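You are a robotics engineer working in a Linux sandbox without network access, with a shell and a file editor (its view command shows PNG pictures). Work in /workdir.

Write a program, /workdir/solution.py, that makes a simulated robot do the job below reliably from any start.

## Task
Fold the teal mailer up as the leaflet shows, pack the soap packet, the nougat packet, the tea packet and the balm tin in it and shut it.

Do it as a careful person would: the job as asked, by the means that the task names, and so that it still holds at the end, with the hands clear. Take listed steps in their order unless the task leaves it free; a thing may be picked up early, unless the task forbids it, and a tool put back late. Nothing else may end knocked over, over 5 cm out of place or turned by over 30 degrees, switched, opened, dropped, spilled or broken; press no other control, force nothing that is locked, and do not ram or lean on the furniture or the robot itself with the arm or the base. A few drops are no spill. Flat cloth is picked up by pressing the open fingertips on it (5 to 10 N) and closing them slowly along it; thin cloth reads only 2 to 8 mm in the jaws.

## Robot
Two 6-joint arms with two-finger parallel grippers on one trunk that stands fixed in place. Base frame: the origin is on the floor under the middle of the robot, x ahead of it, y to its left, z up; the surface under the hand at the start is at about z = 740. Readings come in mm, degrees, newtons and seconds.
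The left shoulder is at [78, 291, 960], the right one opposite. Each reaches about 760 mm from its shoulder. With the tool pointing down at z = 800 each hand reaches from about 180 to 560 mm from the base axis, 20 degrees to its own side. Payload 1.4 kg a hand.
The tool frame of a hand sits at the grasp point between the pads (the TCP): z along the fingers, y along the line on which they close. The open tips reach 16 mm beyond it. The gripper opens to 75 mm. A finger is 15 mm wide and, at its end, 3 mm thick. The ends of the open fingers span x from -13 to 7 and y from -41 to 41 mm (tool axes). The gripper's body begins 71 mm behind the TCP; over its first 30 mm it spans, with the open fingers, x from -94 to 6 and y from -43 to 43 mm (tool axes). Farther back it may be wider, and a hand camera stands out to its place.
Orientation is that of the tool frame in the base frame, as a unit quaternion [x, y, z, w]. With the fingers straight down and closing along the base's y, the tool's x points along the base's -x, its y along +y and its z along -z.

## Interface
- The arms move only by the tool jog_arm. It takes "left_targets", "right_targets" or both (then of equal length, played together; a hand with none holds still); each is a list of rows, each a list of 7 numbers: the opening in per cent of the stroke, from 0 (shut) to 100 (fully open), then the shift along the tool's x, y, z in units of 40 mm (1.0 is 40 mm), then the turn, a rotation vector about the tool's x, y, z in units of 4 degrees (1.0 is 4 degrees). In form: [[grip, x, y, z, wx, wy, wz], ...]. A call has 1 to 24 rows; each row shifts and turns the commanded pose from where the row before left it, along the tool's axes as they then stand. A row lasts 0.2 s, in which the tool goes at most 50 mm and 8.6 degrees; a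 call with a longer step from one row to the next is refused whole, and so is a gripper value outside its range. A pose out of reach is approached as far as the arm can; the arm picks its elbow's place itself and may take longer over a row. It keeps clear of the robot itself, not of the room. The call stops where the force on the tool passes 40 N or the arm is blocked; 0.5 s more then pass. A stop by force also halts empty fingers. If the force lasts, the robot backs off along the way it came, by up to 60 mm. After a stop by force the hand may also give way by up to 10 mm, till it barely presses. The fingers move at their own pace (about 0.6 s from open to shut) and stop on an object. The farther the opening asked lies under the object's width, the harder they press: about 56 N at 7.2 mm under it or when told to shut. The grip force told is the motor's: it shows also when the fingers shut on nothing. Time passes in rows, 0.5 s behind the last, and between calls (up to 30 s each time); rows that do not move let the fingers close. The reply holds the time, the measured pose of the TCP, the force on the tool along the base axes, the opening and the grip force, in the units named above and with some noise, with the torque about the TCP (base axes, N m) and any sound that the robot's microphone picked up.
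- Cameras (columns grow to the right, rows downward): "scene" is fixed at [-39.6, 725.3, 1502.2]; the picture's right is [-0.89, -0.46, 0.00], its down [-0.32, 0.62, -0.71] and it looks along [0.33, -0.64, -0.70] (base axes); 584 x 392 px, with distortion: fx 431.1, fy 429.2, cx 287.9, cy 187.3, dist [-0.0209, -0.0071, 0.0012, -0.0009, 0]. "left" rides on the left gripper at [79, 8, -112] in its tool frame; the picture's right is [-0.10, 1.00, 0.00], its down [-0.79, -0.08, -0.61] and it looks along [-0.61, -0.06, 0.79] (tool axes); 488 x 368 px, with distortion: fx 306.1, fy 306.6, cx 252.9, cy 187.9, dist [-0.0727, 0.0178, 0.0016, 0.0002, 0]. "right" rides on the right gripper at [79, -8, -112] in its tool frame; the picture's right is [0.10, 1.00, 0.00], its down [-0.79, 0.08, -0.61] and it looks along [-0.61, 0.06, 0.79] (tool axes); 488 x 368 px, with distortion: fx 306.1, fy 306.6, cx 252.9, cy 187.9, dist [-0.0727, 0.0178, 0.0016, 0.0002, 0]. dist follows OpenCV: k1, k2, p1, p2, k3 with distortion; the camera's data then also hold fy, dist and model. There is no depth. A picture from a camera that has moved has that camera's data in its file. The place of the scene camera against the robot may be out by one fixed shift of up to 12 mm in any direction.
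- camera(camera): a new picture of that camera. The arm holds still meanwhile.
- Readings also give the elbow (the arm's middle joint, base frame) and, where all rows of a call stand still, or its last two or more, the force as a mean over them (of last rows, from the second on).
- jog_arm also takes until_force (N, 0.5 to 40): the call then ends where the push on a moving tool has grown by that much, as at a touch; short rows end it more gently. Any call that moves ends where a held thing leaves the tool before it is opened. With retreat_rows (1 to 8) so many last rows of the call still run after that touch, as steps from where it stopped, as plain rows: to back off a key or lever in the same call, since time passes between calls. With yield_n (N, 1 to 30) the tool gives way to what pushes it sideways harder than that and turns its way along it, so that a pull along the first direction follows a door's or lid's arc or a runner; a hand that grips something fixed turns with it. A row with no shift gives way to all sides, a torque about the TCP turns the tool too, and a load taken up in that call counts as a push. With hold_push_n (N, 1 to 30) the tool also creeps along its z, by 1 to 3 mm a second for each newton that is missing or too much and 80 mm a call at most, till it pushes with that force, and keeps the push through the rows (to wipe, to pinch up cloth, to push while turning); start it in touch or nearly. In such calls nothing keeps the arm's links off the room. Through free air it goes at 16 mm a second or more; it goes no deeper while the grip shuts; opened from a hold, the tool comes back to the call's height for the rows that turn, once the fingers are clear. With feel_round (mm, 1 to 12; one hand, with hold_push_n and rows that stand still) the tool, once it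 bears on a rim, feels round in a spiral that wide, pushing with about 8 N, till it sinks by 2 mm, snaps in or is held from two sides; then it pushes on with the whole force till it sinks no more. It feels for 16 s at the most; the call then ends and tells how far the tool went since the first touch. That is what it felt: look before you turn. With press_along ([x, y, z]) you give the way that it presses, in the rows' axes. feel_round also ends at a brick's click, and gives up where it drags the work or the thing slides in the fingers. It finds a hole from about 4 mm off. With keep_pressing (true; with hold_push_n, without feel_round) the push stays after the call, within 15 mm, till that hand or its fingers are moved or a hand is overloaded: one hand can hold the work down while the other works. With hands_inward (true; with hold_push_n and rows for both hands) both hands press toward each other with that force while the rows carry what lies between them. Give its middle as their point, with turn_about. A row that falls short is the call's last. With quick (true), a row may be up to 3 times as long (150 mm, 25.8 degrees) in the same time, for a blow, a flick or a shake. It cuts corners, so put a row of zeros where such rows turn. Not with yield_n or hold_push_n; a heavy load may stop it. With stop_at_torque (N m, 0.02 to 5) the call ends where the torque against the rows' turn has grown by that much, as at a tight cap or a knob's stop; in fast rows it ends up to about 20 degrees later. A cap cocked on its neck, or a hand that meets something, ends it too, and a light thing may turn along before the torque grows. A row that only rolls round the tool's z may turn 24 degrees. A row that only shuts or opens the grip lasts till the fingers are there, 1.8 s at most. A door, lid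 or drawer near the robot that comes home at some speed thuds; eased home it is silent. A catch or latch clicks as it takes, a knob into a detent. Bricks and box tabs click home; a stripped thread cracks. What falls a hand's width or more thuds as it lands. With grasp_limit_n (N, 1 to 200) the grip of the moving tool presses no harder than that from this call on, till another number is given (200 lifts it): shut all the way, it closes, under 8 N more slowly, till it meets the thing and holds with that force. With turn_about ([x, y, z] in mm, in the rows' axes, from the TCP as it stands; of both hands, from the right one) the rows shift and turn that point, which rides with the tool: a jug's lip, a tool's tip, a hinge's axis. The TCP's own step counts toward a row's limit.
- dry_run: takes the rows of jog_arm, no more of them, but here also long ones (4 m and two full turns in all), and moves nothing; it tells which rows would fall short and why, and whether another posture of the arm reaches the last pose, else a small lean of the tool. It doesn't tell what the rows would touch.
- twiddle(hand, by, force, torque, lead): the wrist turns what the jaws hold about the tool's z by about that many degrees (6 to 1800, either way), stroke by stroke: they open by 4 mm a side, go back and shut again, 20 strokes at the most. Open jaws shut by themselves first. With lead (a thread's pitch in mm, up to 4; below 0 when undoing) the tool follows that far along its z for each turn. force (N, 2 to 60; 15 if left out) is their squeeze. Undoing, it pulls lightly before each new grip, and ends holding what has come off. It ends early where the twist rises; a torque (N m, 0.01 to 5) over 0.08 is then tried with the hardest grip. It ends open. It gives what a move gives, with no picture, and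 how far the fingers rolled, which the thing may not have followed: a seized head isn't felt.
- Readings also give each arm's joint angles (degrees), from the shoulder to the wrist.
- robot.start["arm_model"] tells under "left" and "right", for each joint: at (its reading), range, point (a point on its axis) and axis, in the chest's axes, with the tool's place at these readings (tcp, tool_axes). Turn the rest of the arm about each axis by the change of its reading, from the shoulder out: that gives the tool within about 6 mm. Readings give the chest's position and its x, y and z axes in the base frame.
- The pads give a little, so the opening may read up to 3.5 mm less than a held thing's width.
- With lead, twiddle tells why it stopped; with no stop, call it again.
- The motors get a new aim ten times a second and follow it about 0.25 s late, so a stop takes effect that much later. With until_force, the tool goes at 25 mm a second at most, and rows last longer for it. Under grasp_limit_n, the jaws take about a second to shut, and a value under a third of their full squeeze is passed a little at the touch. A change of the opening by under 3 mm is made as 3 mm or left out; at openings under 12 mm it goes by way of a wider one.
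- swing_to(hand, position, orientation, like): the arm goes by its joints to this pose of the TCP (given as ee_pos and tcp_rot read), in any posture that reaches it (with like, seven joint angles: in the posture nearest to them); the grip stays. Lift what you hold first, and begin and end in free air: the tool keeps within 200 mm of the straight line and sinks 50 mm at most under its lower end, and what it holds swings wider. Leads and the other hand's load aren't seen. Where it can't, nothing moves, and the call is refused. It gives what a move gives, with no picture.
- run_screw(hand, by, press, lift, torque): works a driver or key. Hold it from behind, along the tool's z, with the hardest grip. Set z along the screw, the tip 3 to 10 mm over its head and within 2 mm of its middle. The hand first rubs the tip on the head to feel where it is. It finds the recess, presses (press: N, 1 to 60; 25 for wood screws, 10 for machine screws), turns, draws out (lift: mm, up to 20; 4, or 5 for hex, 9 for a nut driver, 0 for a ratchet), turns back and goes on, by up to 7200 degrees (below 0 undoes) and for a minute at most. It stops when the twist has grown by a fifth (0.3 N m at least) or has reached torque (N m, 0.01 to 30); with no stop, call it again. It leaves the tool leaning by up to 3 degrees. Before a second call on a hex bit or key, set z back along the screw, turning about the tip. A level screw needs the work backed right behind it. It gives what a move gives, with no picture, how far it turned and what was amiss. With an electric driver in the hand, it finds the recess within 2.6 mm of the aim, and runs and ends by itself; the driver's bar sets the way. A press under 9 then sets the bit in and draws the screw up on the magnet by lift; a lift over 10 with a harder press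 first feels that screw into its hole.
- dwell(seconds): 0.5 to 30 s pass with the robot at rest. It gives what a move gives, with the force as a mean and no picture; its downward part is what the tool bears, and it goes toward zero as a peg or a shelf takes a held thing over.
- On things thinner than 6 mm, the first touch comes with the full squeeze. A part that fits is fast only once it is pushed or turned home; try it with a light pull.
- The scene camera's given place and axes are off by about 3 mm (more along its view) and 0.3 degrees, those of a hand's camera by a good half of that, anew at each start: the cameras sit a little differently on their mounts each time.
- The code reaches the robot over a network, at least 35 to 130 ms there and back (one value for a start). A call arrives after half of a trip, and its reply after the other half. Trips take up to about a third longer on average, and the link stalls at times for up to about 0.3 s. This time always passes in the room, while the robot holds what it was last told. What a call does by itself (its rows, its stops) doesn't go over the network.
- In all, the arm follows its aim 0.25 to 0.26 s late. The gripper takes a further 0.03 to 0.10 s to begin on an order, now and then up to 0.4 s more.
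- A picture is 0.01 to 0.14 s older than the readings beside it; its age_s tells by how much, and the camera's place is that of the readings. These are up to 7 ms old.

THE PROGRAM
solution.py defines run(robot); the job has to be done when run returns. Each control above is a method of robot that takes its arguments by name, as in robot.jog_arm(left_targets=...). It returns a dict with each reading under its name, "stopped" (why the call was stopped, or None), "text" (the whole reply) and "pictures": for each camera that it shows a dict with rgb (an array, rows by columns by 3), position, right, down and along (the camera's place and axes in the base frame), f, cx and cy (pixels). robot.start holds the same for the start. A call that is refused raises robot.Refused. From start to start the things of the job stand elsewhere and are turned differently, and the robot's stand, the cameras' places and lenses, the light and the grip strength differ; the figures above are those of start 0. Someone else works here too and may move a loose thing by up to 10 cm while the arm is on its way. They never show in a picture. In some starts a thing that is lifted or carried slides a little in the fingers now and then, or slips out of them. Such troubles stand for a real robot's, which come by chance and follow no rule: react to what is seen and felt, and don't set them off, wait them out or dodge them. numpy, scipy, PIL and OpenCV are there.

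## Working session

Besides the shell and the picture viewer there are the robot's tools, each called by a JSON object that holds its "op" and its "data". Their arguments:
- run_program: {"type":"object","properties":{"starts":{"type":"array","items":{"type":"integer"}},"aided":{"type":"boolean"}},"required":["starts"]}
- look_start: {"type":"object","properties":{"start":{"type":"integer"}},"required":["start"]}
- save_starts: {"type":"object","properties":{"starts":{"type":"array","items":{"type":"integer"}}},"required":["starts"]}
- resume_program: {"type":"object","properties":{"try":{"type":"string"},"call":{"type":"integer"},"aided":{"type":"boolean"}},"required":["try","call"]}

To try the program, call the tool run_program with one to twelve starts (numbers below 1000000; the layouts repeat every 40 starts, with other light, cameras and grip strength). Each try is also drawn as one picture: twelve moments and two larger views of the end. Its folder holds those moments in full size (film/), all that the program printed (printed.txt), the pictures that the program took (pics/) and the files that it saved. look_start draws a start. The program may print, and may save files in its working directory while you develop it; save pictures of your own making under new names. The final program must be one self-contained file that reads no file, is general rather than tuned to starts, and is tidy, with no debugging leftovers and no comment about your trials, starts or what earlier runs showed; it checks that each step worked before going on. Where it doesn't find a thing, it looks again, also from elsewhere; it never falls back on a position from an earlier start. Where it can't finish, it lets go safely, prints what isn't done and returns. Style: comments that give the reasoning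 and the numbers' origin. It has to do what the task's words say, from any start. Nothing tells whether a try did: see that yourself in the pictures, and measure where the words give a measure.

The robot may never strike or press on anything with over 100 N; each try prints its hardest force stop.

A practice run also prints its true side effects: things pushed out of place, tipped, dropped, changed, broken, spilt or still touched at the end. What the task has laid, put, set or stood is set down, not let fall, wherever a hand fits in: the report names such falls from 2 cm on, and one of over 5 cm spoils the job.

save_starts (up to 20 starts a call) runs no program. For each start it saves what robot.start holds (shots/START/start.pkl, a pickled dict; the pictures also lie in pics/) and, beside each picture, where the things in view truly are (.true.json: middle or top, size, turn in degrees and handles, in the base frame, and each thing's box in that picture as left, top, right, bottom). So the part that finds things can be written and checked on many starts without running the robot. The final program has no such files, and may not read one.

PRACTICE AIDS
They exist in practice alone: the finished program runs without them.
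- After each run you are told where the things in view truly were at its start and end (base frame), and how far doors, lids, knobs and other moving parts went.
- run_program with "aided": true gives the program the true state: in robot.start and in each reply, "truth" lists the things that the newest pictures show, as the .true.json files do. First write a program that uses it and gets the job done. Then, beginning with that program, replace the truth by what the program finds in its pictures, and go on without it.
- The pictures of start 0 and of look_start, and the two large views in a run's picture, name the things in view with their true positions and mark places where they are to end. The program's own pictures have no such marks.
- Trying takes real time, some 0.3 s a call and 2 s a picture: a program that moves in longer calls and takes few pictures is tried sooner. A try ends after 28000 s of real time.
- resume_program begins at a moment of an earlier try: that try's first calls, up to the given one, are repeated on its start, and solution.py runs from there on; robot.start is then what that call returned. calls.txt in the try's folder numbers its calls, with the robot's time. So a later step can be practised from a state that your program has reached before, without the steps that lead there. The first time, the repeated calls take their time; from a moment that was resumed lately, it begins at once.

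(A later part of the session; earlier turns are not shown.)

```bash
cd /workdir && cat src/a_geom.py src/b_arm.py
```

```text
"""Folds a die-cut mailer up, packs four things into it and shuts it.

1. The flat blank serves as a target to calibrate the arms, whose readings are off by several degrees.
2. The things are laid aside, and the blank is pushed to where both hands reach it.
3. The tray is folded in the leaflet's order: long walls, ears, outer side walls, inner walls with their tabs.
4. The things are packed, the lid's wings and tuck are folded, and the lid is shut.

A crease springs back by 40 to 70 degrees, so it is bent that much too far and held for some seconds.
After each step a jointed model of the mailer is fitted to the hand cameras' pictures, and the step is
repeated until it is seen to have held.

Units are mm, degrees, newtons and seconds; poses are 4 x 4 matrices. Unless a comment says otherwise, the
points of a hand's path are the mailer's sizes (see build_panels) plus room for the fingers, and the hand's
tilts are those that keep the gripper's body off the table, the standing lid and the other hand.
"""

import re
from contextlib import suppress
from itertools import product

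import cv2
import numpy as np
from scipy.optimize import least_squares
from scipy.spatial.transform import Rotation

LEFT, RIGHT = "left", "right"
HANDS = (LEFT, RIGHT)
TABLE = 740.0                               # the height of the table's top, as the task gives it
UP = np.array([0.0, 0.0, 1.0])
CAMERA = np.array([79.0, 0.0, -112.0])      # a hand camera's place in the tool frame


class Trouble(Exception):
    """A step could not be done, or did not hold."""


def other(hand):
    return RIGHT if hand == LEFT else LEFT


# ----------------------------------------------------------------- geometry

def unit(v):
    v = np.asarray(v, float)
    return v / np.linalg.norm(v)


def turn(axis, degrees):
    """Rotation matrix about a unit axis."""
    x, y, z = axis
    k = np.array([[0, -z, y], [z, 0, -x], [-y, x, 0.0]])
    a = np.radians(degrees)
    return np.eye(3) + np.sin(a) * k + (1 - np.cos(a)) * k @ k


def rx(degrees):
    return turn((1, 0, 0), degrees)


def ry(degrees):
    return turn((0, 1, 0), degrees)


def rz(degrees):
    return turn((0, 0, 1), degrees)


def from_rotvec(degrees):
    angle = np.linalg.norm(degrees)
    return turn(np.asarray(degrees) / angle, angle) if angle > 1e-9 else np.eye(3)


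def rotvec(rot):
    return np.degrees(cv2.Rodrigues(np.ascontiguousarray(rot))[0].ravel())


def pose(position=(0, 0, 0), rot=np.eye(3)):
    t = np.eye(4)
    t[:3, :3], t[:3, 3] = rot, position
    return t


def inv(t):
    return pose(-t[:3, :3].T @ t[:3, 3], t[:3, :3].T)


def apply(t, points):
    return np.asarray(points, float) @ t[:3, :3].T + t[:3, 3]


def shifted(t, by):
    return pose(t[:3, 3] + by, t[:3, :3])


def wrap(degrees):
    return (degrees + 180) % 360 - 180


def yaw_of(t):
    return np.degrees(np.arctan2(t[1, 0], t[0, 0]))


def cosd(a):
    return np.cos(np.radians(a))


def sind(a):
    return np.sin(np.radians(a))


def blend(a, b, share):
    """The pose that share of the way from a to b."""
    spin = rotvec(a[:3, :3].T @ b[:3, :3])
    return pose(a[:3, 3] + share * (b[:3, 3] - a[:3, 3]), a[:3, :3] @ from_rotvec(spin * share))


def apart(a, b):
    """Distance (mm) and angle (degrees) between two poses."""
    return np.linalg.norm(a[:3, 3] - b[:3, 3]), np.linalg.norm(rotvec(a[:3, :3].T @ b[:3, :3]))


def hand_down(heading, lean=0.0, toward=0.0):
    """Tool axes with the fingers down and the gripper's back (its -x) facing `heading`;
    then the fingertips are swung by `lean` degrees to the direction `toward`."""
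    return turn((sind(toward), -cosd(toward), 0), lean) @ rz(heading) @ np.diag([-1.0, 1, -1])


def level(degrees):
    """The horizontal unit vector with this bearing."""
    return np.array([cosd(degrees), sind(degrees), 0.0])


def bearing(v):
    return np.degrees(np.arctan2(v[1], v[0]))


def gaze(position, target):
    """The tool pose at `position` from which the hand's camera sees `target` above the fingers,
    that is 24 degrees from the tool's z toward the gripper's back."""
    rot = hand_down(0)
    for _ in range(4):
        sight = np.subtract(target, position) - rot @ CAMERA
        slant = np.degrees(np.arctan2(np.hypot(*sight[:2]), -sight[2]))
        rot = hand_down(bearing(sight), slant - 24, bearing(sight))
    return pose(position, rot)
# -------------------------------------------------------------------- arms

JOINTS = [0, 1, 3, 4, 5, 6]     # the third of the seven listed joints is a fixed dummy
TIP = 16.0                      # the fingertips reach this far beyond the TCP
STROKE = 75.0
# Degrees by which each joint yields per N m of gravity load without its motor
# noticing, and rough link masses (kg) for that load; both fitted to camera measurements.
SAG = np.array([0.0, 0.06, 0.12, 0.7, 0.5, 0.0])
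MASSES = (1.2, 1.0, 0.45, 0.4, 0.9)
# The motors hold their aim like springs (N m per radian, from force against lag).
STIFFNESS = np.array([80.0, 80.0, 80.0, 11.0, 10.0, 10.0])
FLEX = 0.6                      # mm a newton by which links and gears give unseen by the motors
# Corners of the gripper's body and the hand camera (tool frame).
HULL = np.array([(x, y, z) for x in (-94, 6) for y in (-43, 43) for z in (-71, -101)] + [(95, 0, -112)]
                + [(-44 + x, y, -170) for x, y in ((34, 0), (-34, 0), (0, 34), (0, -34))], float)
# The robot's own collision check, as dry_run shows it: balls on the hand (x, y, z, radius) keep out of the
# plate that carries the arms (its front, side and top) and out of each arm's foot (its radius and top).
BALLS = np.array([(x, y * side, z, radius) for side in (-1, 1) for x, y, z, radius in (
    (-78, 28, -84, 23), (-10, 39, -53, 39), (91, 13, -119, 17), (-8, 34, -6, 31), (-80, 47, -60, 30),
    (-44, 0, -170, 34))], float)
PLATE, FOOT = np.array([150.0, 422.0, 851.0]), np.array([48.0, 985.0])


def off_plate(points):
    """The vectors (x, y) to points from the nearest places on that plate."""
    return points[..., :2] - np.clip(points[..., :2], (-np.inf, -PLATE[1]), PLATE[:2])


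def jog_rows(poses, opening):
    """The rows that lead from each commanded pose to the next, in the robot's units."""
    steps = [inv(a) @ b for a, b in zip(poses, poses[1:])]
    grip = float(np.clip(100 * opening / STROKE, 0, 100))
    return [[grip, *(s[:3, 3] / 40).tolist(), *(rotvec(s[:3, :3]) / 4).tolist()] for s in steps]


class Arm:
    """Kinematics of one arm, with the joint offsets that put its readings right."""

    def __init__(self, start, hand):
        model = start["arm_model"][hand]
        chest = np.array(start["chest position"], float)
        self.hand = hand
        self.side = 1 if hand == LEFT else -1
        self.rest = np.array(model["at"], float)[JOINTS]
        self.low, self.high = np.array(model["range"], float)[JOINTS].T
        self.least = np.maximum(self.low, (-360, -360, 24, -360, -360, -360))   # the elbow is straight at 14
        self.points = np.array(model["point"], float)[JOINTS] + chest
        self.axes = np.array([unit(a) for a in np.array(model["axis"])[JOINTS]])
        tool = Rotation.from_matrix(np.array(model["tool_axes"]).T).as_matrix()
        self.tool = pose(np.array(model["tcp"]) + chest, tool)
        self.offsets = np.zeros(6)
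        self.mount = np.eye(4)      # error of the camera's seat on the hand

    def chain(self, q):
        """Tool pose, and a point and the axis of each joint, at joint angles q."""
        rot, shift = np.eye(3), np.zeros(3)
        points, axes = np.empty((6, 3)), np.empty((6, 3))
        for i in range(6):
            points[i], axes[i] = rot @ self.points[i] + shift, rot @ self.axes[i]
            rot = rot @ turn(self.axes[i], q[i] - self.rest[i])
            shift = points[i] - rot @ self.points[i]
        return pose(shift, rot) @ self.tool, points, axes

    def forward(self, q):
        return self.chain(q)[0]

    def solve(self, target, q):
        """Joint angles nearest to q for a tool pose, and the miss in mm (1 degree counts 3.5 mm)."""
        q = np.array(q, float)
        for _ in range(40):
            tool, points, axes = self.chain(q)
            spin = np.radians(rotvec(target[:3, :3] @ tool[:3, :3].T))
            miss = np.r_[target[:3, 3] - tool[:3, 3], 200 * spin]
            if np.linalg.norm(miss) < 0.05:
                break
            jac = np.vstack([np.cross(axes, tool[:3, 3] - points).T, 200 * axes.T])
            step = np.degrees(np.linalg.solve(jac.T @ jac + 25 * np.eye(6), jac.T @ miss))
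            q = np.clip(q + step * min(1, 20 / np.abs(step).max()), self.low, self.high)
        return q, np.linalg.norm(miss)

    def sag(self, q):
        """Degrees by which the joints yield to the arm's own weight."""
        tool, points, axes = self.chain(q)
        centres = [(points[1] + points[2]) / 2, (points[2] + points[3]) / 2, points[3], points[4],
                   apply(tool, (-40, 0, -110))]
        torque = np.zeros(6)
        for centre, mass, carried_by in zip(centres, MASSES, (2, 3, 3, 4, 6)):
            moment = np.cross(centre - points[:carried_by], (0, 0, -9.81e-3 * mass))
            torque[:carried_by] += (moment * axes[:carried_by]).sum(1)
        return SAG * torque

    def error(self, q):
        """The rigid motion that takes the pose read at q to the true one."""
        return self.forward(q + self.offsets + self.sag(q)) @ inv(self.forward(q))

    def give(self, q, push):
        """Degrees by which the joints lag their aim while the tool exerts `push`: a force in the
        base frame, at the fingertips or at the place along the jaws' line that a fourth number gives."""
        tool, points, axes = self.chain(q)
        at = apply(tool, (0, push[3] if len(push) > 3 else 0, TIP))
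        torque = np.cross(axes, at - points) @ push[:3] / 1000
        return np.degrees(torque / STIFFNESS)

    def yielding(self, q, way, jaw=0.0):
        """By how much (mm, base frame) the fingertip lags its aim for each newton that it pushes this way."""
        tip = (0, jaw, TIP)
        return apply(self.forward(q + self.give(q, (*way, jaw))), tip) - apply(self.forward(q), tip) + FLEX * way

    def command_for(self, target, q, push=None):
        """The pose to ask for so that the tool truly comes to `target` and pushes there with the
        force `push`; the joint angles asked; the miss."""
        bias = self.offsets + self.sag(q)
        true_q, miss = self.solve(target, q + bias)
        q = true_q - self.offsets - self.sag(true_q - bias)
        if push is not None:
            q = q + self.give(q, push)
        asked = np.clip(q, self.least + 0.5, self.high - 0.5)
        return self.forward(asked), asked, miss + 2 * np.abs(asked - q).sum()

    def posture(self, target):
        """Joint angles for a true pose, whatever the arm's present ones; None if out of reach."""
        # The arms are mirror images: the first joint of each counts toward the robot's middle.
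        inward = -self.side * bearing(target[:3, 3] - self.points[0])
        for roll in (0, -80, 80):
            _, q, miss = self.command_for(target, np.array([inward, 40, 85, 45, 90, roll]))
            if miss < 0.5:
                return q
        return None

    def clearance(self, command):
        """How far (mm) the hand is from the robot's body."""
        x, y, z = apply(command, BALLS[:, :3]).T
        radius = np.hypot(x - self.points[0, 0], y - self.points[0, 1])
        beyond = (np.c_[x, np.abs(y), z] - PLATE, np.c_[radius, z] - FOOT)
        return min((np.linalg.norm(np.maximum(b, 0), axis=1) - BALLS[:, 3]).min() for b in beyond)

    def margin(self, q):
        """Degrees left to the nearest joint limit."""
        return min((q - self.least).min(), (self.high - q).min())


class Rig:
    """The robot's controls in terms of true tool poses."""

    carrying = False    # whether a hand holds one of the things
    clicks = 0          # how many have been heard so far
    stop = ""           # why the last move was stopped
    table = None        # its map, once it has been surveyed

    def __init__(self, robot):
        self.robot = robot
        self.reading = robot.start
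        self.arms = {h: Arm(robot.start, h) for h in HANDS}
        self.command = {h: self.read_pose(h) for h in HANDS}
        self.opening = {h: self.reading[h + "_opening"] for h in HANDS}
        self.aim = {h: self.where(h) for h in HANDS}

    def read_pose(self, hand):
        rot = Rotation.from_quat(self.reading[hand + "_tcp_rot"]).as_matrix()
        return pose(self.reading[hand + "_ee_pos"], rot)

    def joints(self, hand):
        return np.array(self.reading[hand + "_joint angles"], float)[JOINTS]

    def where(self, hand):
        """The tool's true pose."""
        return self.arms[hand].error(self.joints(hand)) @ self.read_pose(hand)

    def force(self, hand):
        return np.array(self.reading[hand + "_force"], float)

    def gap(self, hand):
        return self.reading[hand + "_opening"]

    @staticmethod
    def steps(first, waypoints, pace=40.0, spin=7.5):
        """One pose a row along straight legs; a row may take 50 mm and 8.6 degrees at the most."""
        rows = []
        for point in waypoints:
            distance, angle = apart(first, point)
            count = max(1, int(np.ceil(max(distance / pace, angle / spin) - 1e-6)))
            rows += [blend(first, point, (i + 1) / count) for i in range(count)]
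            first = point
        return rows

    def trace(self, hand, rows, q=None, pushes=None, room=8.0, slack=0.5):
        """Commands and joint angles for true poses, or None where the arm would miss
        one by more than `slack` or have less than `room` to the robot's body."""
        arm = self.arms[hand]
        q = self.joints(hand) if q is None else q
        commands, angles = [], []
        for i, row in enumerate(rows):
            command, q, miss = arm.command_for(row, q, None if pushes is None else pushes[min(i, len(pushes) - 1)])
            if miss > slack or arm.clearance(command) < room:
                return None
            commands.append(command)
            angles.append(q)
        return commands, angles

    def play(self, paths, openings=None, pushes=None, **options):
        """Run true poses, one a row, for one hand or both. False if the call was stopped."""
        count = max(len(p) for p in paths.values())
        plan = {}
        for hand, path in paths.items():
            path = list(path) + [path[-1]] * (count - len(path))
            # Paths are checked strictly when they are chosen; here a near miss is better than giving up.
            traced = self.trace(hand, path, pushes=(pushes or {}).get(hand), room=-6, slack=7)
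            if traced is None:
                raise Trouble(f"the {hand} arm can't reach where it has to go")
            gaps = list(np.atleast_1d((openings or {}).get(hand, self.opening[hand])))
            plan[hand] = list(zip(path, traced[0], gaps + [gaps[-1]] * (count - len(gaps))))
        done = 0
        while done < count:
            rows, ends, command = {hand: [] for hand in plan}, [], dict(self.command)
            for i in range(done, count):
                # A change of push moves the command too, which can make a row longer than allowed.
                parts = max(len(self.steps(command[h], [plan[h][i][1]], 49, 8.4)) for h in plan)
                if len(ends) + parts > 24:
                    break
                ends += [i] * parts
                for hand in plan:
                    marks = [blend(command[hand], plan[hand][i][1], k / parts) for k in range(parts + 1)]
                    rows[hand] += jog_rows(marks, plan[hand][i][2])
                    command[hand] = marks[-1]
            try:
                self.reading = self.robot.jog_arm(**{h + "_targets": r for h, r in rows.items()}, **options)
            except self.robot.Refused as refusal:
                raise Trouble(f"a move was refused: {refusal}") from None
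            self.clicks += sum(line.count("click") for line in self.reading["text"].splitlines() if "heard" in line)
            done = ends[-1] + 1
            for hand in plan:
                self.aim[hand], self.command[hand], self.opening[hand] = plan[hand][done - 1]
            self.stop = why = self.reading["stopped"] or ""
            if why or "out of reach" in self.reading["text"]:
                # A springy flap that touches both fingers and gives way counts as a lost hold.
                row = re.search(r"row (\d+)", why)
                harmless = "left the tool" in why and not self.carrying
                # A stop sets the commands of both hands back to poses that aren't told.
                for hand in sorted(HANDS, key=lambda h: h in plan):
                    if hand in plan or not harmless:
                        self.command[hand], self.aim[hand] = self.read_pose(hand), self.where(hand)
                    self.restate(hand)
                if not harmless:
                    return False
                if row:
                    done = max(ends[min(int(row[1]), len(ends)) - 1], ends[0] + (ends[0] < count - 1))
        return True

    def restate(self, hand):
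        """Rows only tell changes; swing_to is the one control that sets a command outright."""
        command = self.command[hand]
        with suppress(self.robot.Refused):
            self.reading = self.robot.swing_to(hand=hand, position=command[:3, 3].tolist(),
                                               orientation=Rotation.from_matrix(command[:3, :3]).as_quat().tolist(),
                                               like=list(self.reading[hand + "_joint angles"]))

    def move(self, hand, *waypoints, pace=40.0, spin=7.5, opening=None, **options):
        """Go straight through waypoints at so many mm and degrees a row."""
        rows = self.steps(self.aim[hand], waypoints, pace, spin)
        return self.play({hand: rows}, None if opening is None else {hand: opening}, **options)

    def ease(self, hand, waypoints, pushes=None):
        """The least joint margin along these poses; -1 if the arm can't take them all."""
        q = self.arms[hand].posture(waypoints[0])
        traced = None if q is None else self.trace(hand, waypoints, q, pushes)
        return -1 if traced is None else min(self.arms[hand].margin(q) for q in traced[1])

    def route(self, hand, goal):
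        """Rows to a pose in free air. The position goes straight, but the turn follows the joints,
        since the shortest turn may lie beyond the wrist's range."""
        arm, start = self.arms[hand], self.aim[hand]
        first, last = self.joints(hand), arm.posture(goal)
        if last is None:
            raise Trouble(f"the {hand} arm can't reach where it has to go")
        count = int(max(np.abs(last - first).max() / 6.5, apart(start, goal)[0] / 36, apart(start, goal)[1] / 6.5)) + 1
        shares = np.arange(1, count + 1) / count
        swung = [arm.error(q) @ arm.forward(q) for q in first + shares[:, None] * (last - first)]
        straight = [pose(blend(start, goal, s)[:3, 3], t[:3, :3]) for s, t in zip(shares, swung)]
        swung = [shifted(t, (0, 0, max(0, s[2, 3] - t[2, 3]))) for s, t in zip(straight, swung)]
        # Close to the robot's body the way has to bow out.
        rooms, bows = [3], [(0, 0, 0), (30, 0, 0), (60, 0, 0)]
        if self.carrying:
            # Between the plate's corner and the leaflet it may have to bow sideways or up as well.
            # BALLS may be out by a centimetre, so a way with more room than that comes first.
            rooms.insert(0, 15)
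            bows += [(out, out * arm.side, up) for up in (0, 40, 80, 120) for out in (0, 25, 50, 75, -40, -80)]
            # From behind the leaflet's edge it has to come back first, and then cross above the plate's corner.
            bows += [(-back, 0, up) for up in (40, 80, 120, 160) for back in (50, 70, 90, 120)]
        for room, bow, rows in product(rooms, np.array(bows), (straight, swung)):
            rows = [shifted(row, bow * min(1, 2 * sind(180 * s))) for s, row in zip(shares, rows)]
            if (not self.carrying or self.table.passes([start, *rows])) and self.trace(hand, rows, room=room):
                return rows
        if self.carrying and not self.table.passes([start, *swung], wish=12):
            raise Trouble("there is no way past the leaflet")
        return swung

    def allows(self, hand, poses):
        """Whether the robot's own check, which knows the shape of its body, lets a hand travel
        to the first of these poses and go on through the others."""
        traced = self.trace(hand, self.route(hand, poses[0]) + poses[1:], room=0)
        if traced is None:
            return False
        commands = traced[0][::-1][::len(traced[0]) // 24 + 1][::-1]
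        with suppress(self.robot.Refused):
            rows = jog_rows([self.command[hand], *commands], STROKE)
            return "fall short" not in self.robot.dry_run(**{hand + "_targets": rows})["text"]
        return False

    def travel(self, goals, openings=None):
        """Go to poses in free air. A row that falls a little short, close to the robot's body, does no harm."""
        for _ in range(3):
            if self.play({h: self.route(h, goal) for h, goal in goals.items()}, openings):
                return
            if self.stop:
                break
        raise Trouble("an arm was stopped on its way")

    def settle(self, hand, target, rounds=2, most=25.0):
        """Make up for the lag that friction and load leave between the aim and the hand."""
        for _ in range(rounds):
            lag = apply(target, (0, 0, TIP)) - apply(self.where(hand), (0, 0, TIP))
            lead = self.aim[hand][:3, 3] + lag - target[:3, 3]
            if np.linalg.norm(lag) < 1.2 or np.linalg.norm(lead) > most:
                break
            self.play({hand: [shifted(self.aim[hand], lag)] * 2})

    def drive(self, hand, marks, force, most, jaw=0.0):
        """Go through close (pose, direction) marks against a flap that resists along those directions.
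        The arm gives 2 to 11 mm a newton, so each step is led by the force that the last lag showed.
        Gives the last push, and the share of the marks that were reached."""
        arm, tip = self.arms[hand], (0, jaw, TIP)
        for reached, (mark, way) in enumerate(list(marks) + [marks[-1]]):
            for _ in range(5):
                push, target = force * way, shifted(mark, way * force * FLEX)
                if not self.play({hand: self.steps(self.aim[hand], [target], 12)}, pushes={hand: [(*push, jaw)]}):
                    raise Trouble("a flap is stuck")
                soft = arm.yielding(self.joints(hand), way, jaw)
                lag = apply(target, tip) - apply(self.where(hand), tip)
                if DEBUG: note('d%.1f' % force, *lag.round().astype(int), end=' ')
                force = float(np.clip(force + lag @ soft / (soft @ soft + 2), 0, most))
                if lag @ way < 6:
                    break
            else:
                break
        return push, reached / len(marks)

    def track(self, hand, marks, most=45.0):
        """Go through close (pose, opening) marks under a load whose direction isn't known:
        the lag that is left at each mark is added to the lead of the next aim."""
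        lead = np.zeros(3)
        for mark, opening in marks:
            for _ in range(4):
                # Should the flap slip away, the hand must not strike the table.
                lead[2] = max(lead[2], TABLE - 6 - apply(mark, (0, 0, TIP))[2])
                rows = self.steps(self.aim[hand], [shifted(mark, lead)], 8, 4)
                if not self.play({hand: rows}, {hand: np.linspace(self.opening[hand], opening, len(rows) + 1)[1:]}):
                    raise Trouble("a flap is stuck")
                lag = apply(mark, (0, 0, TIP)) - apply(self.where(hand), (0, 0, TIP))
                if DEBUG: note('t', *lag.round().astype(int), end=' ')
                lead = lead + 0.9 * lag
                lead *= most / max(most, np.linalg.norm(lead))
                if np.linalg.norm(lag) < 4.5:
                    break
            if DEBUG: note('lead', lead.round())

    def back_off(self, hand, waypoints, push, pace=15.0):
        """Leave a loaded pose, dropping the push over the first rows."""
        rows = self.steps(self.aim[hand], waypoints, pace)
        self.play({hand: rows}, pushes={hand: [push * share for share in (0.75, 0.5, 0.25, 0)]})

    def loosen(self, hand):
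        """Open the jaws by 20 mm wherever the hand is."""
        self.opening[hand] = min(self.gap(hand) + 20, STROKE)
        with suppress(self.robot.Refused):
            rows = jog_rows([self.command[hand]] * 5, self.opening[hand])
            self.reading = self.robot.jog_arm(**{hand + "_targets": rows}, grasp_limit_n=200)

    def grip(self, hand, opening, **options):
        return self.play({hand: [self.aim[hand]]}, {hand: opening}, **options)

    def picture(self, camera):
        """A new view; that of a hand is placed by the calibration."""
        view = View(self.robot.camera(camera=camera)["pictures"][camera], camera)
        if camera in HANDS:
            view.q, view.tool = self.joints(camera), self.read_pose(camera)
            view.seat = inv(view.tool) @ view.place
            view.place = self.where(camera) @ view.seat @ self.arms[camera].mount
            view.hide(self.where(camera), self.gap(camera))
        return view

    def look(self, hand):
        """A hand's picture once the arm has come to rest, as a picture is older than the readings."""
        self.reading = self.robot.dwell(seconds=0.5)
        return self.picture(hand)
```

```bash
cd /workdir && cat src/f_fold.py src/g_walls.py
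```

```text
# ----------------------------------------------------------------- folding

class Crease:
    """A point on a crease of the blank lying on the table, the direction from its flap to
    the panel that the flap folds onto, and the flap's length."""

    def __init__(self, x, y, inward, length):
        self.point, self.inward, self.length = np.array([x, y, 0.0]), inward, length

    def arc(self, radius, angle):
        """The point of the flap's underside at this radius when it is folded by `angle`."""
        across, out = level(self.inward), CARD / 2
        return (self.point + UP * out + radius * (UP * sind(angle) - across * cosd(angle))
                - out * (UP * cosd(angle) + across * sind(angle)))

    def normal(self, angle):
        """The direction in which the flap moves at that angle."""
        return UP * cosd(angle) + level(self.inward) * sind(angle)


class Folder:
    """Hand movements on the mailer, given in its frame."""

    def __init__(self, rig):
        self.rig = rig
        self.box = np.eye(4)
        self.angles = dict.fromkeys(HINGES, 0.0)
        self.rests = {}         # the angles at which the long walls stay when left alone
        self.misses = 0         # tries at the present fold that didn't hold

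    def at(self, point, rot, jaw=0.0):
        """The tool pose that puts the fingertips (or the one `jaw` mm along the tool's y) on a point."""
        return self.box @ pose(np.asarray(point, float) - rot @ (0, jaw, TIP), rot)

    def own(self, hand, point, rot, jaw=0.0):
        """The same for figures given for the right hand, mirrored across the box for the left."""
        if hand == RIGHT:
            return self.at(point, rot, jaw)
        return self.at(np.multiply(point, (-1, 1, 1)), rot * np.outer((-1, 1, 1), (1, -1, 1)), -jaw)

    def way(self, hand, direction):
        """A direction given for the right hand in the box frame, in the base frame."""
        return self.box[:3, :3] @ np.multiply(direction, (1 if hand == RIGHT else -1, 1, 1))

    def tip(self, hand, jaw=0.0):
        """Where the fingertips are in the box frame."""
        return apply(inv(self.box) @ self.rig.where(hand), (0, jaw, TIP))

    def choose(self, hand, options, path_of):
        """The first of several ways to hold the hand that keeps well off the joints' limits, else the best.
        Each gives poses and pushes, which have to be in reach even if the mailer slips 8 mm toward the robot."""
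        scores = []
        for poses, pushes in map(path_of, options):
            loaded = min(self.rig.ease(hand, [shifted(p, (x, 0, 0)) for p in poses], pushes) for x in (0, -8))
            scores.append(loaded if loaded < 0 else np.clip(self.rig.ease(hand, poses), 0, loaded))
            if scores[-1] > 12:
                break
        if max(scores) < 0:
            raise Trouble(f"the {hand} arm can't reach the mailer there")
        return options[int(np.argmax(scores))]

    def park(self, *hands, out=290.0, target=(410, 0, TABLE)):
        """Out of the other hand's way, with the camera on the middle of the table."""
        self.rig.travel({h: gaze((320, out * self.rig.arms[h].side, 1010), target) for h in hands},
                        {h: STROKE for h in hands})

    def stow(self, *hands):
        """Far out to the side, which leaves the whole middle to the other hand."""
        self.rig.travel({h: pose((310, 400 * self.rig.arms[h].side, 1000), hand_down(0, 12, 0)) for h in hands})

    def rise(self, hand, by=70.0):
        """Drop any push and go straight up."""
        aim = self.rig.aim[hand]
        self.rig.play({hand: [aim] + self.rig.steps(aim, [shifted(aim, UP * by)], 25)})

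    def press(self, hand, target, force, jaw=0.0):
        """Come down on a pose from 12 mm above, slowly as the table is hard, and lean on it."""
        rig = self.rig
        rows = rig.steps(rig.aim[hand], [shifted(target, UP * 12)], 25)
        rows += rig.steps(rows[-1], [target], 4)
        pushes = [np.zeros(3)] * len(rows) + [(0, 0, -f, jaw) for f in np.linspace(3, force, 5)]
        rig.play({hand: rows + [target] * 6}, pushes={hand: pushes})

    def prise_path(self, crease, heading, pitch, inside=11.0):
        """The hand's pose for a roll and an opening, with one fingertip `inside` mm from the crease on
        the panel that stays down; and that fingertip's place along the jaws, as a share of the opening."""
        across = level(crease.inward)
        jaw = np.sign(hand_down(heading)[:, 1] @ across) / 2

        def rolled(angle, width):
            rot = turn(np.cross(UP, across), angle) @ hand_down(heading, pitch, heading)
            return self.at(crease.point + across * inside + UP * CARD, rot, jaw * width)

        return rolled, jaw

    def prise(self, hand, creases, pitches, roll=45.0):
        """Lift a flap off the table. No fingertip gets under flat card, so one finger presses beside
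        the crease while the other squeezes the flap's edge, and the hand rolls about the first."""
        rig = self.rig
        flat, force = -2.5, 26.0        # the outer finger stands on the table, a card's thickness lower

        def path(option):
            (rolled, jaw), width = self.prise_path(*option, 15), option[0].length + 11
            lean = (*(4 * self.box[:3, :3] @ level(option[0].inward) - force * UP), 1.1 * jaw * width)
            return ([shifted(rolled(flat, STROKE), UP * 60), rolled(flat, STROKE),
                     *(rolled(a, width) for a in (flat, 20, roll)),
                     shifted(rolled(roll * 0.8, width), UP * 25), shifted(rolled(roll / 3, width), UP * 75)],
                    [0 * UP, -force * UP, lean, lean, lean, 0 * UP])

        option = self.choose(hand, [(c, c.inward + s, p) for p in pitches for c in creases for s in (90, -90)], path)
        crease, (rolled, jaw), inside = option[0], self.prise_path(*option), 11.0
        inward, width = self.box[:3, :3] @ level(crease.inward), crease.length + 11
        rig.travel({hand: shifted(rolled(flat, STROKE), UP * 60)}, {hand: STROKE})
        # The open jaws span a flap with 17 mm to spare, and the hand skids a few as it bears down.
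        for _ in range(3):
            rolled = self.prise_path(*option, inside)[0]
            self.press(hand, rolled(flat, STROKE), force, 0.55 * jaw * STROKE)
            short = 11 - (self.tip(hand, jaw * STROKE) - crease.point) @ level(crease.inward)
            note('  short', round(short, 1))
            if abs(short) < 2:
                break
            inside += short
        # The pressing finger slides under a squeeze of more than about 15 N. Should it do so under less,
        # the set widths keep it from crossing the crease before the flap is steep enough to stop it.
        lean = 4 * inward - force * UP
        rig.play({hand: [rolled(flat, g) for g in np.r_[np.linspace(STROKE, width, 4)[1:], [width] * 3]]},
                 {hand: crease.length + 1}, {hand: [(*lean, 0.6 * jaw * width)]}, grasp_limit_n=13)
        note('prise', option[0].point[:2], option[1:], 'caught', rig.gap(hand), rig.reading[hand + '_grasp_force'])
        width = min(width, max(crease.length, rig.gap(hand)))
        angles = np.r_[np.arange(flat, roll, 3), [roll] * 3]
        rig.play({hand: [rolled(a, width - 3 * a / roll) for a in angles]},
                 {hand: crease.length + 1 - 3.1 * np.searchsorted((12, 24, 36), angles)},
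                 {hand: [(*lean, 1.1 * jaw * width)]})
        kept = rig.reading[hand + "_grasp_force"] > 4
        note('  kept', rig.gap(hand), rig.reading[hand + "_grasp_force"])
        rig.play({hand: [rolled(roll, width)] * 3}, {hand: STROKE},
                 {hand: [(0, 0, -f, jaw * width) for f in (force, force / 2, 0)]}, grasp_limit_n=200)
        rig.move(hand, shifted(rolled(roll * 0.8, width), UP * 25), shifted(rolled(roll / 3, width), UP * 75), pace=20)
        note('  off')
        return kept

    def back_wall(self, hand, bend=142.0):
        """Scoop up the lid by the prised tuck and bend the back wall far over, while the other hand pins
        the floor. Both work on one line along the blank, or they would turn it."""
        rig, holder = self.rig, other(hand)
        back = Crease(0, 56.4, -90, 58)

        def mark(y, z, lean, x, swing):
            return self.own(hand, (x, y, z), rz(swing) @ hand_down(180, lean, -90))

        def pinned(x, swing):
            return self.own(hand, (x, -32, CARD + 2.5), rz(swing) @ hand_down(180, 54, 90))

        # Keys are y, z and the hand's lean. The tuck's edge lies at y = 276; the finger slides
        # down the rising lid until it bears on the back wall itself.
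        scoop = [(292, 64, 55), (292, 14, 55), (290, 4, 55), (262, 4, 55)]
        lift = [(y, z, 57) for y, z in ((258, 30), (245, 80), (205, 125), (160, 150), (115, 140), (88, 95))]
        angles = np.linspace(80, bend, 7)
        sweep = [(*back.arc(50, a)[1:], np.interp(a, (80, 120, 145), (55, 38, 30))) for a in angles]
        swings = (0, 10, -10, 20, -20, 30, -30)
        # Of the lines within 45 mm of the blank's middle, take the one nearest to where the arms reach best.
        x = float(np.clip((395 - self.box[0, 3]) / self.way(hand, (1, 0, 0))[0], -45, 45))
        swing = self.choose(hand, swings, lambda s: ([mark(*key, x, s) for key in scoop + lift + sweep], None))
        pin = pinned(x, self.choose(holder, swings, lambda s: ([pinned(x, s)] * 2, [0 * UP, -20 * UP])))
        scoop, lift, sweep = ([mark(*key, x, swing) for key in keys] for keys in (scoop, lift, sweep))
        note('back', round(x), swing)
        rig.travel({holder: shifted(pin, UP * 80), hand: scoop[0]}, {holder: 0, hand: 0})
        self.press(holder, pin, 20)
        rig.move(hand, scoop[1], pace=20)
        rig.move(hand, *scoop[2:], pace=5)
        note('under', self.tip(hand))
        rig.move(hand, *lift, pace=12)
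        push, _ = rig.drive(hand, [(p, self.way(hand, back.normal(a))) for p, a in zip(sweep, angles)], 3, 8)
        rig.robot.dwell(seconds=10)
        rig.back_off(hand, sweep[-3::-2] + [mark(110, 75, 55, x, swing), mark(135, 205, 55, x + 40, swing)], push)
        self.rise(holder, 15)
        rig.move(holder, shifted(rig.aim[holder], self.box[:3, :3] @ (0, -90, 70)))
        note('off')

    def prise_front(self, hand):
        return self.prise(hand, [Crease(x, -56.4, 90, 58.2) for x in (45, -45, 70, -70, 25, -25)], (8, 15, 0, 22))

    def prise_tuck(self, hand):
        return self.prise(hand, [Crease(x, 224.3, -90, 51.5) for x in (0, 25, -25, 48, -48)], (0, 8, 15, 22, -15))
# ----------------------------------------------------------------- the tray

BESIDE_LID = (115, 45, 232), hand_down(180, 35, 180)    # above the corner of the standing lid
# The measured angles to which the long walls spring back after being drawn upright, and after
# a push on an ear. The card keeps to them within 1.5 degrees, which is finer than a picture tells.
RAISED, LEANING = {"front": 83.0, "back": 81.0}, {"front": 76.0, "back": 72.0}


def rolled_hand(roll, pitch=0.0, toward=180.0):
    """Jaws along the box's x and the gripper's back to the lid; the fingertips are pitched toward
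    the lid, which keeps the body off it, and then swung by `roll` toward the middle of the box."""
    return rz(toward - 180) @ ry(roll) @ hand_down(90, pitch, 90)


class Builder(Folder):
    """The steps done with the front wall toward the robot. Each hand works on its own side;
    figures are given for the right one and mirrored for the left."""

    def take_lid(self, hand):
        """Grip the standing lid by its top and draw it upright, wherever it leaned before."""
        rig, rot = self.rig, hand_down(180, 45, 180)
        grasp = self.own(hand, apply(panel_poses(self.angles)["lid"], (35, 216, 0)), rot)
        rig.travel({hand: self.own(hand, *BESIDE_LID)}, {hand: STROKE})
        rig.move(hand, grasp @ pose((0, 0, -60)), grasp, pace=15)
        rig.grip(hand, 0)
        note('gripped', rig.gap(hand))
        if rig.gap(hand) < 1:
            raise Trouble("the jaws missed the lid")
        rig.move(hand, self.own(hand, (35, 58, 160), rot), pace=12)
        self.rests["back"] = RAISED["back"]
        note('upright')

    def leave_lid(self, hand):
        """Open and back away along the fingers, as the lid springs back."""
        rig = self.rig
        rig.grip(hand, STROKE)
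        rig.move(hand, rig.aim[hand] @ pose((0, 0, -60)), self.own(hand, *BESIDE_LID), pace=20)
        note('put')

    def carry(self, hand, goal, lift=35.0):
        """Lift the blank by its standing lid and set it down at `goal`."""
        rig, start = self.rig, self.box
        self.take_lid(hand)
        grasp = inv(start) @ rig.aim[hand]
        # It is turned before it goes forward, so that its side wall swings clear of the leaflet.
        way = [pose(blend(start, goal, moved)[:3, 3] + UP * lift, blend(start, goal, turned)[:3, :3]) @ grasp
               for moved, turned in ((0, 0), (0, 0.33), (0.35, 0.67), (1, 1))]
        rig.move(hand, *way, pace=12, spin=4)
        rig.settle(hand, way[-1])
        self.box = goal
        note('carried')
        rig.move(hand, shifted(rig.aim[hand], UP * -lift), pace=8)
        self.leave_lid(hand)

    def stand_by(self, hand, rot, opening):
        """Turn the hand where it can't touch the standing lid."""
        self.rig.travel({hand: self.own(hand, (200, -70, 150), rot)}, {hand: opening})

    def pin(self, hand, point=(0, 1), gap=44.0, pitch=42.0, tilt=0.0, heading=178.0):
        """Press the floor down from the side. Two spread fingertips also keep it from turning."""
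        rot, (x, y) = rx(tilt) @ hand_down(heading, pitch, heading), point
        self.stand_by(hand, rot, gap)
        self.rig.move(hand, self.own(hand, (x + 60, -12, 100), rot), self.own(hand, (x + 10, y / 2, 50), rot))
        self.press(hand, self.own(hand, (x, y, CARD + 5), rot), 28)
        note('pin', self.tip(hand), self.rig.force(hand))

    def pin_upright(self, hand):
        """Press the floor down from above, clear of a raised side wall."""
        rot = rolled_hand(10, 30)
        self.stand_by(hand, rot, 0)
        self.rig.move(hand, self.own(hand, (10, -30, 125), rot), self.own(hand, (10, -5, 45), rot))
        self.press(hand, self.own(hand, (10, 0, CARD + 4), rot), 18)
        note('pin', self.tip(hand), self.rig.force(hand))

    def unpin(self, hand):
        """Come out of the tray from a pin, over the side wall."""
        rig = self.rig
        rig.play({hand: [rig.aim[hand]] * 2})
        legs = (10, -5, 50), (40, -15, 95), (170, -50, 120)
        rig.move(hand, *(shifted(rig.aim[hand], self.way(hand, by)) for by in legs), pace=30)

    def front_wall(self, hand, bend=140.0):
        """Get a fingertip under the prised front wall, beside its thumb notch, and bend it far over."""
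        rig, x, gap = self.rig, 18, 30
        front = Crease(x, -56.4, 90, 58.2)

        def mark(point, lean):
            return self.own(hand, point, rx(lean) @ hand_down(180, 42, 180), gap / 2)

        scoop = [mark((x, -126, 50), 30), mark((x, -124, 18), 33), mark((x, -122, 10), 35), mark((x, -103, 10), 35)]
        sweep = [(mark(front.arc(47, a), 40), self.way(hand, front.normal(a))) for a in np.linspace(24, bend, 15)]
        self.pin(other(hand), (22, 20), 0, 47, 10, 180)
        rig.travel({hand: scoop[0]}, {hand: gap})
        rig.move(hand, scoop[1], pace=20)
        rig.move(hand, *scoop[2:], pace=5)
        note('under', self.tip(hand, -rig.arms[hand].side * gap / 2))
        push, _ = rig.drive(hand, sweep, 1.5, 10, -rig.arms[hand].side * gap / 2)
        note("held")
        rig.robot.dwell(seconds=8)
        rig.back_off(hand, [p for p, _ in sweep[-3:-9:-2]] + [mark((x + 20, -95, 90), 30)], push)
        self.unpin(other(hand))
        note('off')

    def ear(self, hand, end, bend=140.0):
        """Swing the ear of the back (end = 1) or front wall (-1) into the box, and tell whether it went.
        It is pushed low at first, or its wall would lean in and the ear would jam on the card below."""
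        rig = self.rig

        def mark(radius, angle, behind):
            x = radius * cosd(angle) + behind * sind(angle)
            y = behind * cosd(angle) - radius * sind(angle)
            toward = np.interp(angle, (0, 90, 140), (154, 152, 142) if end > 0 else (160, 155, 155))
            return self.own(hand, (95 + x, end * (57 + y), np.interp(angle, (30, 100), (20, 32))),
                            rolled_hand(52, 0, toward))

        start = [mark(75, 0, 28 if end > 0 else 45), mark(39, 0, 33 if end > 0 else 30)]
        sweep = [(mark(39, a, np.interp(a, (100, 140), (9, 5))), self.way(hand, (-sind(a), -end * cosd(a), 0)))
                 for a in np.linspace(0, bend, 11)]
        rig.travel({hand: shifted(start[0], UP * 50)}, {hand: 0})
        rig.move(hand, *start, pace=20)
        push, share = rig.drive(hand, sweep, 0.5, 5)
        note("held", round(share, 2))
        rig.robot.dwell(seconds=4)
        back = [sweep[max(round(share * len(sweep)) - i, 0)][0] for i in (3, 5)]
        rig.back_off(hand, back + [shifted(back[-1], self.way(hand, (60, 0, 50)))], push)
        wall = "back" if end > 0 else "front"
        self.rests[wall] = LEANING[wall]
        note('off')
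        return share > 0.8

    def prise_side(self, hand):
        side = 1 if hand == RIGHT else -1
        return self.prise(hand, [Crease(163 * side, 3, 90 + 90 * side, 54)], (25, 18, 32))

    def square(self, hand):
        """Lay the fingers' slanted backs on the tops of two ears and draw them together. That holds the mailer
        down, and the long walls at 82 to 91 degrees: at less an ear is in the way of a side wall's top, at more
        a wall's corner. The fingers stick where they land, so they close by as much as the walls' tops lean out."""
        rig, rot = self.rig, rx(-0.5) @ hand_down(3, 41, 183)
        front, back = (58 * cosd(self.rests[wall]) for wall in ("front", "back"))
        # The more the walls lean, the farther to the front the hand stays, as the lid could topple the back wall.
        gap, shut, middle = 74, 76 - front - back, (back - front) / 2 - (back + front) / 6
        self.stand_by(hand, rot, gap)
        rig.move(hand, self.own(hand, (80, -5, 125), rot))
        y = middle
        for _ in range(3):
            self.press(hand, self.own(hand, (80, y, 64), rot), 20)
            note('rails', self.tip(hand))
            # The soft arm may skid sideways as it bears down, and the two walls sway along.
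            skid = self.tip(hand)[1] - middle
            if abs(skid) < 5:
                break
            self.rise(hand, 15)
            y -= 0.7 * skid
        else:
            raise Trouble("the fingers won't stay on the ears")
        rows = [self.own(hand, p, rot) for p in np.linspace((80, y, 64), (80, y - middle - 3.5, 58), 8)]
        rig.play({hand: rows}, {hand: np.linspace(gap, shut, 8)}, {hand: [-22 * UP]})
        note('square', self.tip(hand))
        rig.play({hand: rows[-1:] * 2}, {hand: shut + 3.3}, {hand: [-22 * UP]})
        note('eased', self.tip(hand))
        self.rests.update(RAISED)

    def free_outer(self, hand):
        """Bend both ears far in: once the long walls stand, ears that gape hold the outer wall down."""
        rig, rot = self.rig, hand_down(178, 36, 178)
        self.stand_by(hand, rot, 62)
        rig.move(hand, self.own(hand, (150, 0, 115), rot), self.own(hand, (148, 0, 46), rot), pace=20)
        rig.move(hand, self.own(hand, (126, 0, 41), rot), pace=6)
        rig.play({hand: [rig.aim[hand]] * 3}, {hand: [52, 43, 34]})
        inside = self.own(hand, (48, 0, 33), rot)
        rig.move(hand, self.own(hand, (105, 0, 36), rot), inside, pace=6)
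        rig.settle(hand, inside, most=10)
        note('ears in', self.tip(hand))
        rig.play({hand: [rig.aim[hand]] * 16}, {hand: [42, 50, 58, 66]})
        note('spread', self.tip(hand))
        rig.move(hand, self.own(hand, (55, 0, 80), rot), self.own(hand, (100, -20, 140), rot), pace=10)
        note('off')

    def side_pose(self, hand, x, z, gap, roll):
        """The hand astride a side wall, with its outer fingertip at x, z."""
        return self.own(hand, (x, -10, z), rolled_hand(roll, 32), -gap / 2)

    def side_path(self, hand, keys, pace):
        """Go through side poses, each given as x, z, opening and roll."""
        keys = np.array(keys, float)
        rows = [keys[0]]
        for a, b in zip(keys, keys[1:]):
            count = int(np.ceil(np.abs(b - a).max() / pace))
            rows += [a + (b - a) * (i + 1) / count for i in range(count)]
        self.rig.play({hand: [self.side_pose(hand, *row) for row in rows]}, {hand: [row[2] for row in rows]})
        note('   ', keys[-1], self.tip(hand, self.rig.arms[hand].side * self.rig.gap(hand) / 2).round(), self.rig.gap(hand))

    def outer_wall(self, hand):
        """Get under the prised inner wall, and stand the outer wall up by it. The steeper the inner wall
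        is, and the more often it has slipped off the finger, the farther in that has to go."""
        radius = 104 - min(0.6 * max(self.angles[hand + " inner"] - 20, 0) + 5 * self.misses, 18)
        self.rig.travel({hand: self.side_pose(hand, 236, 60, 0, 54)}, {hand: 0})
        self.side_path(hand, [(236, 60, 0, 54), (234, 14, 0, 54)], 15)
        self.side_path(hand, [(234, 14, 0, 54), (230, 5, 0, 54), (102 + radius, 5, 0, 54)], 5)
        # Along this arc the flap doesn't slide on the finger, and the lowest crease has the most leverage.
        arc = [(101 + radius * cosd(a), radius * sind(a), 0, 54) for a in np.linspace(3, 100, 10)]
        self.side_path(hand, arc, 8)
        self.side_path(hand, arc[:-5:-1] + [(190, 70, 0, 54)], 15)

    def crease_top(self, hand, outer=33.0, short=3.0):
        """The wall's top is a strip 7 mm wide between two creases, and a push would bend only the prised
        one. So the jaws clamp that one flat and turn about the other."""
        rig = self.rig
        axis = np.array([98.3 + 58 * cosd(outer), -10, CARD / 2 + 58 * sind(outer)])

        def mark(angle):
            return self.own(hand, axis + short * ry(-outer - angle)[:, 0], rolled_hand(90 - outer - angle, 32))

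        def turns(*angles):
            """Jaws that have caught both creases raise the whole wall, which drags the tips off the axis."""
            rig.move(hand, *(shifted(mark(a), lead) for a in np.linspace(*angles, 6)[1:]), spin=5)
            off = np.linalg.norm(apply(rig.where(hand), (0, 0, TIP)) - apply(mark(angles[1]), (0, 0, TIP)))
            note('  off axis', round(off))
            return off < 22     # a crease that gives ends within 10 mm, one that doesn't at 30 to 40

        start = shifted(mark(18), self.way(hand, 70 * ry(-outer - 15)[:, 0]))
        rig.travel({hand: start}, {hand: 68})
        rig.play({hand: rig.steps(start, [mark(18)], 12)}, {hand: [68, 68, 68, 62, 56, 50]})
        for _ in range(2):
            rig.settle(hand, mark(18), most=10)
            lead = rig.aim[hand][:3, 3] - mark(18)[:3, 3]
            rig.play({hand: [rig.aim[hand]] * 7}, {hand: 0}, grasp_limit_n=30)
            note('clamped', rig.gap(hand), self.tip(hand))
            if rig.gap(hand) < CARD / 2:
                raise Trouble("the jaws missed a side wall")
            if all(turns(a, a + 20) for a in (17, 37, 57, 77)):
                break
            rig.move(hand, shifted(mark(18), lead), spin=5)
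            short += 4
            rig.play({hand: [rig.aim[hand]] * 4 + [mark(18)] * 3}, {hand: 30})
        else:
            raise Trouble("a side wall's top won't bend")
        rig.robot.dwell(seconds=25)
        note('turned', rig.gap(hand), self.tip(hand))
        rig.move(hand, *(mark(a) for a in np.linspace(97, 58, 8)))
        rig.grip(hand, 30, grasp_limit_n=200)
        rig.move(hand, shifted(mark(64), self.way(hand, 70 * ry(-outer - 64)[:, 0])), pace=20)
        note('off')

    def inner_wall(self, hand):
        """Roll the inner wall over the ears and pinch it against the outer wall."""
        rig = self.rig
        rig.travel({hand: self.side_pose(hand, 215, 95, 36, 40)}, {hand: 36})
        self.side_path(hand, [(215, 95, 36, 40), (200, 36, 36, 54), (175, 33, 36, 54)], 15)
        # The upper finger pushes, on a path that would slide it toward the wall's free edge:
        # its friction then straightens the inner crease and leaves the bend to the other.
        keys = [(156, 39, 36, 54), (134, 48, 36, 52), (115, 52, 36, 45), (102, 54, 36, 30), (102, 49, 36, 15),
                (102, 40, 33, 5), (101, 28, 29, 0), (101, 17, 27, 0)]
        rig.track(hand, [(self.side_pose(hand, *key), key[2]) for key in keys])
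        note('down', self.tip(hand, rig.arms[hand].side * rig.gap(hand) / 2))
        # The tabs jam on the floor unless the inner finger lifts them, which a small roll does.
        for roll in (0, 4, 8):
            rig.play({hand: [self.side_pose(hand, 100, 16, 10, roll)] * (3 if roll else 6)}, {hand: 0})
            note('pinched', roll, rig.gap(hand), self.tip(hand))
            if rig.gap(hand) < 12.5:    # both walls with an ear between them are 10 mm thick
                break

    def pinch_lightly(self, hand, squeeze):
        """Take the folded wall half way up, so lightly that the pads can slide on it."""
        rig = self.rig
        self.side_path(hand, [(101.5, 16, 13, 0), (101.5, 30, 13, 0)], 5)
        rig.play({hand: [self.side_pose(hand, 100, 30, 10, -1)] * 4}, {hand: 0})
        note('again', rig.gap(hand))
        rig.play({hand: [rig.aim[hand]] * 3}, grasp_limit_n=squeeze)

    def draw_tabs(self, hand, squeeze):
        """Sliding that pinch down the wall draws the tabs into their slots."""
        rig = self.rig
        rows = [self.side_pose(hand, 100, z, 10, roll) for z, roll in zip(np.linspace(29, 11, 12), (0, -2, -2, 0) * 3)]
        rig.play({hand: rows}, pushes={hand: [-squeeze * share * UP for share in (0.5, 1, 1.5)]})
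        note('slid', self.tip(hand), rig.gap(hand))
        rig.play({hand: [self.side_pose(hand, 100, 14, 10, 0)] * 2}, grasp_limit_n=200)

    def leave_wall(self, hand):
        """Open slowly, so that a wall that isn't locked doesn't snap back, and go up."""
        self.rig.play({hand: [self.rig.aim[hand]] * 4}, {hand: [13, 16, 22, 30]})
        self.rise(hand, 60)
        note('off')

    def seat(self, hand):
        """Press a side wall's top with the fingers' backs: its tabs click home, and the box is held."""
        rig, rot = self.rig, hand_down(3, 41, 183)
        self.stand_by(hand, rot, 45)
        rig.move(hand, self.own(hand, (130, 0, 90), rot), self.own(hand, (75, 0, 85), rot), pace=20)
        self.press(hand, self.own(hand, (75, 0, 66), rot), 16)
        note('seat', self.tip(hand))

    def lift_off(self, hand):
        """Drop the push, rise above the walls and go to the hand's own side."""
        rig = self.rig
        rot, (x, y, _) = self.box[:3, :3].T @ rig.aim[hand][:3, :3], apply(inv(self.box) @ rig.aim[hand], (0, 0, TIP))
        rig.play({hand: [rig.aim[hand]] * 2})
        rig.move(hand, self.at((x, y - 10, 125), rot), self.at((-200 * rig.arms[hand].side, -70, 150), rot), pace=30)
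```

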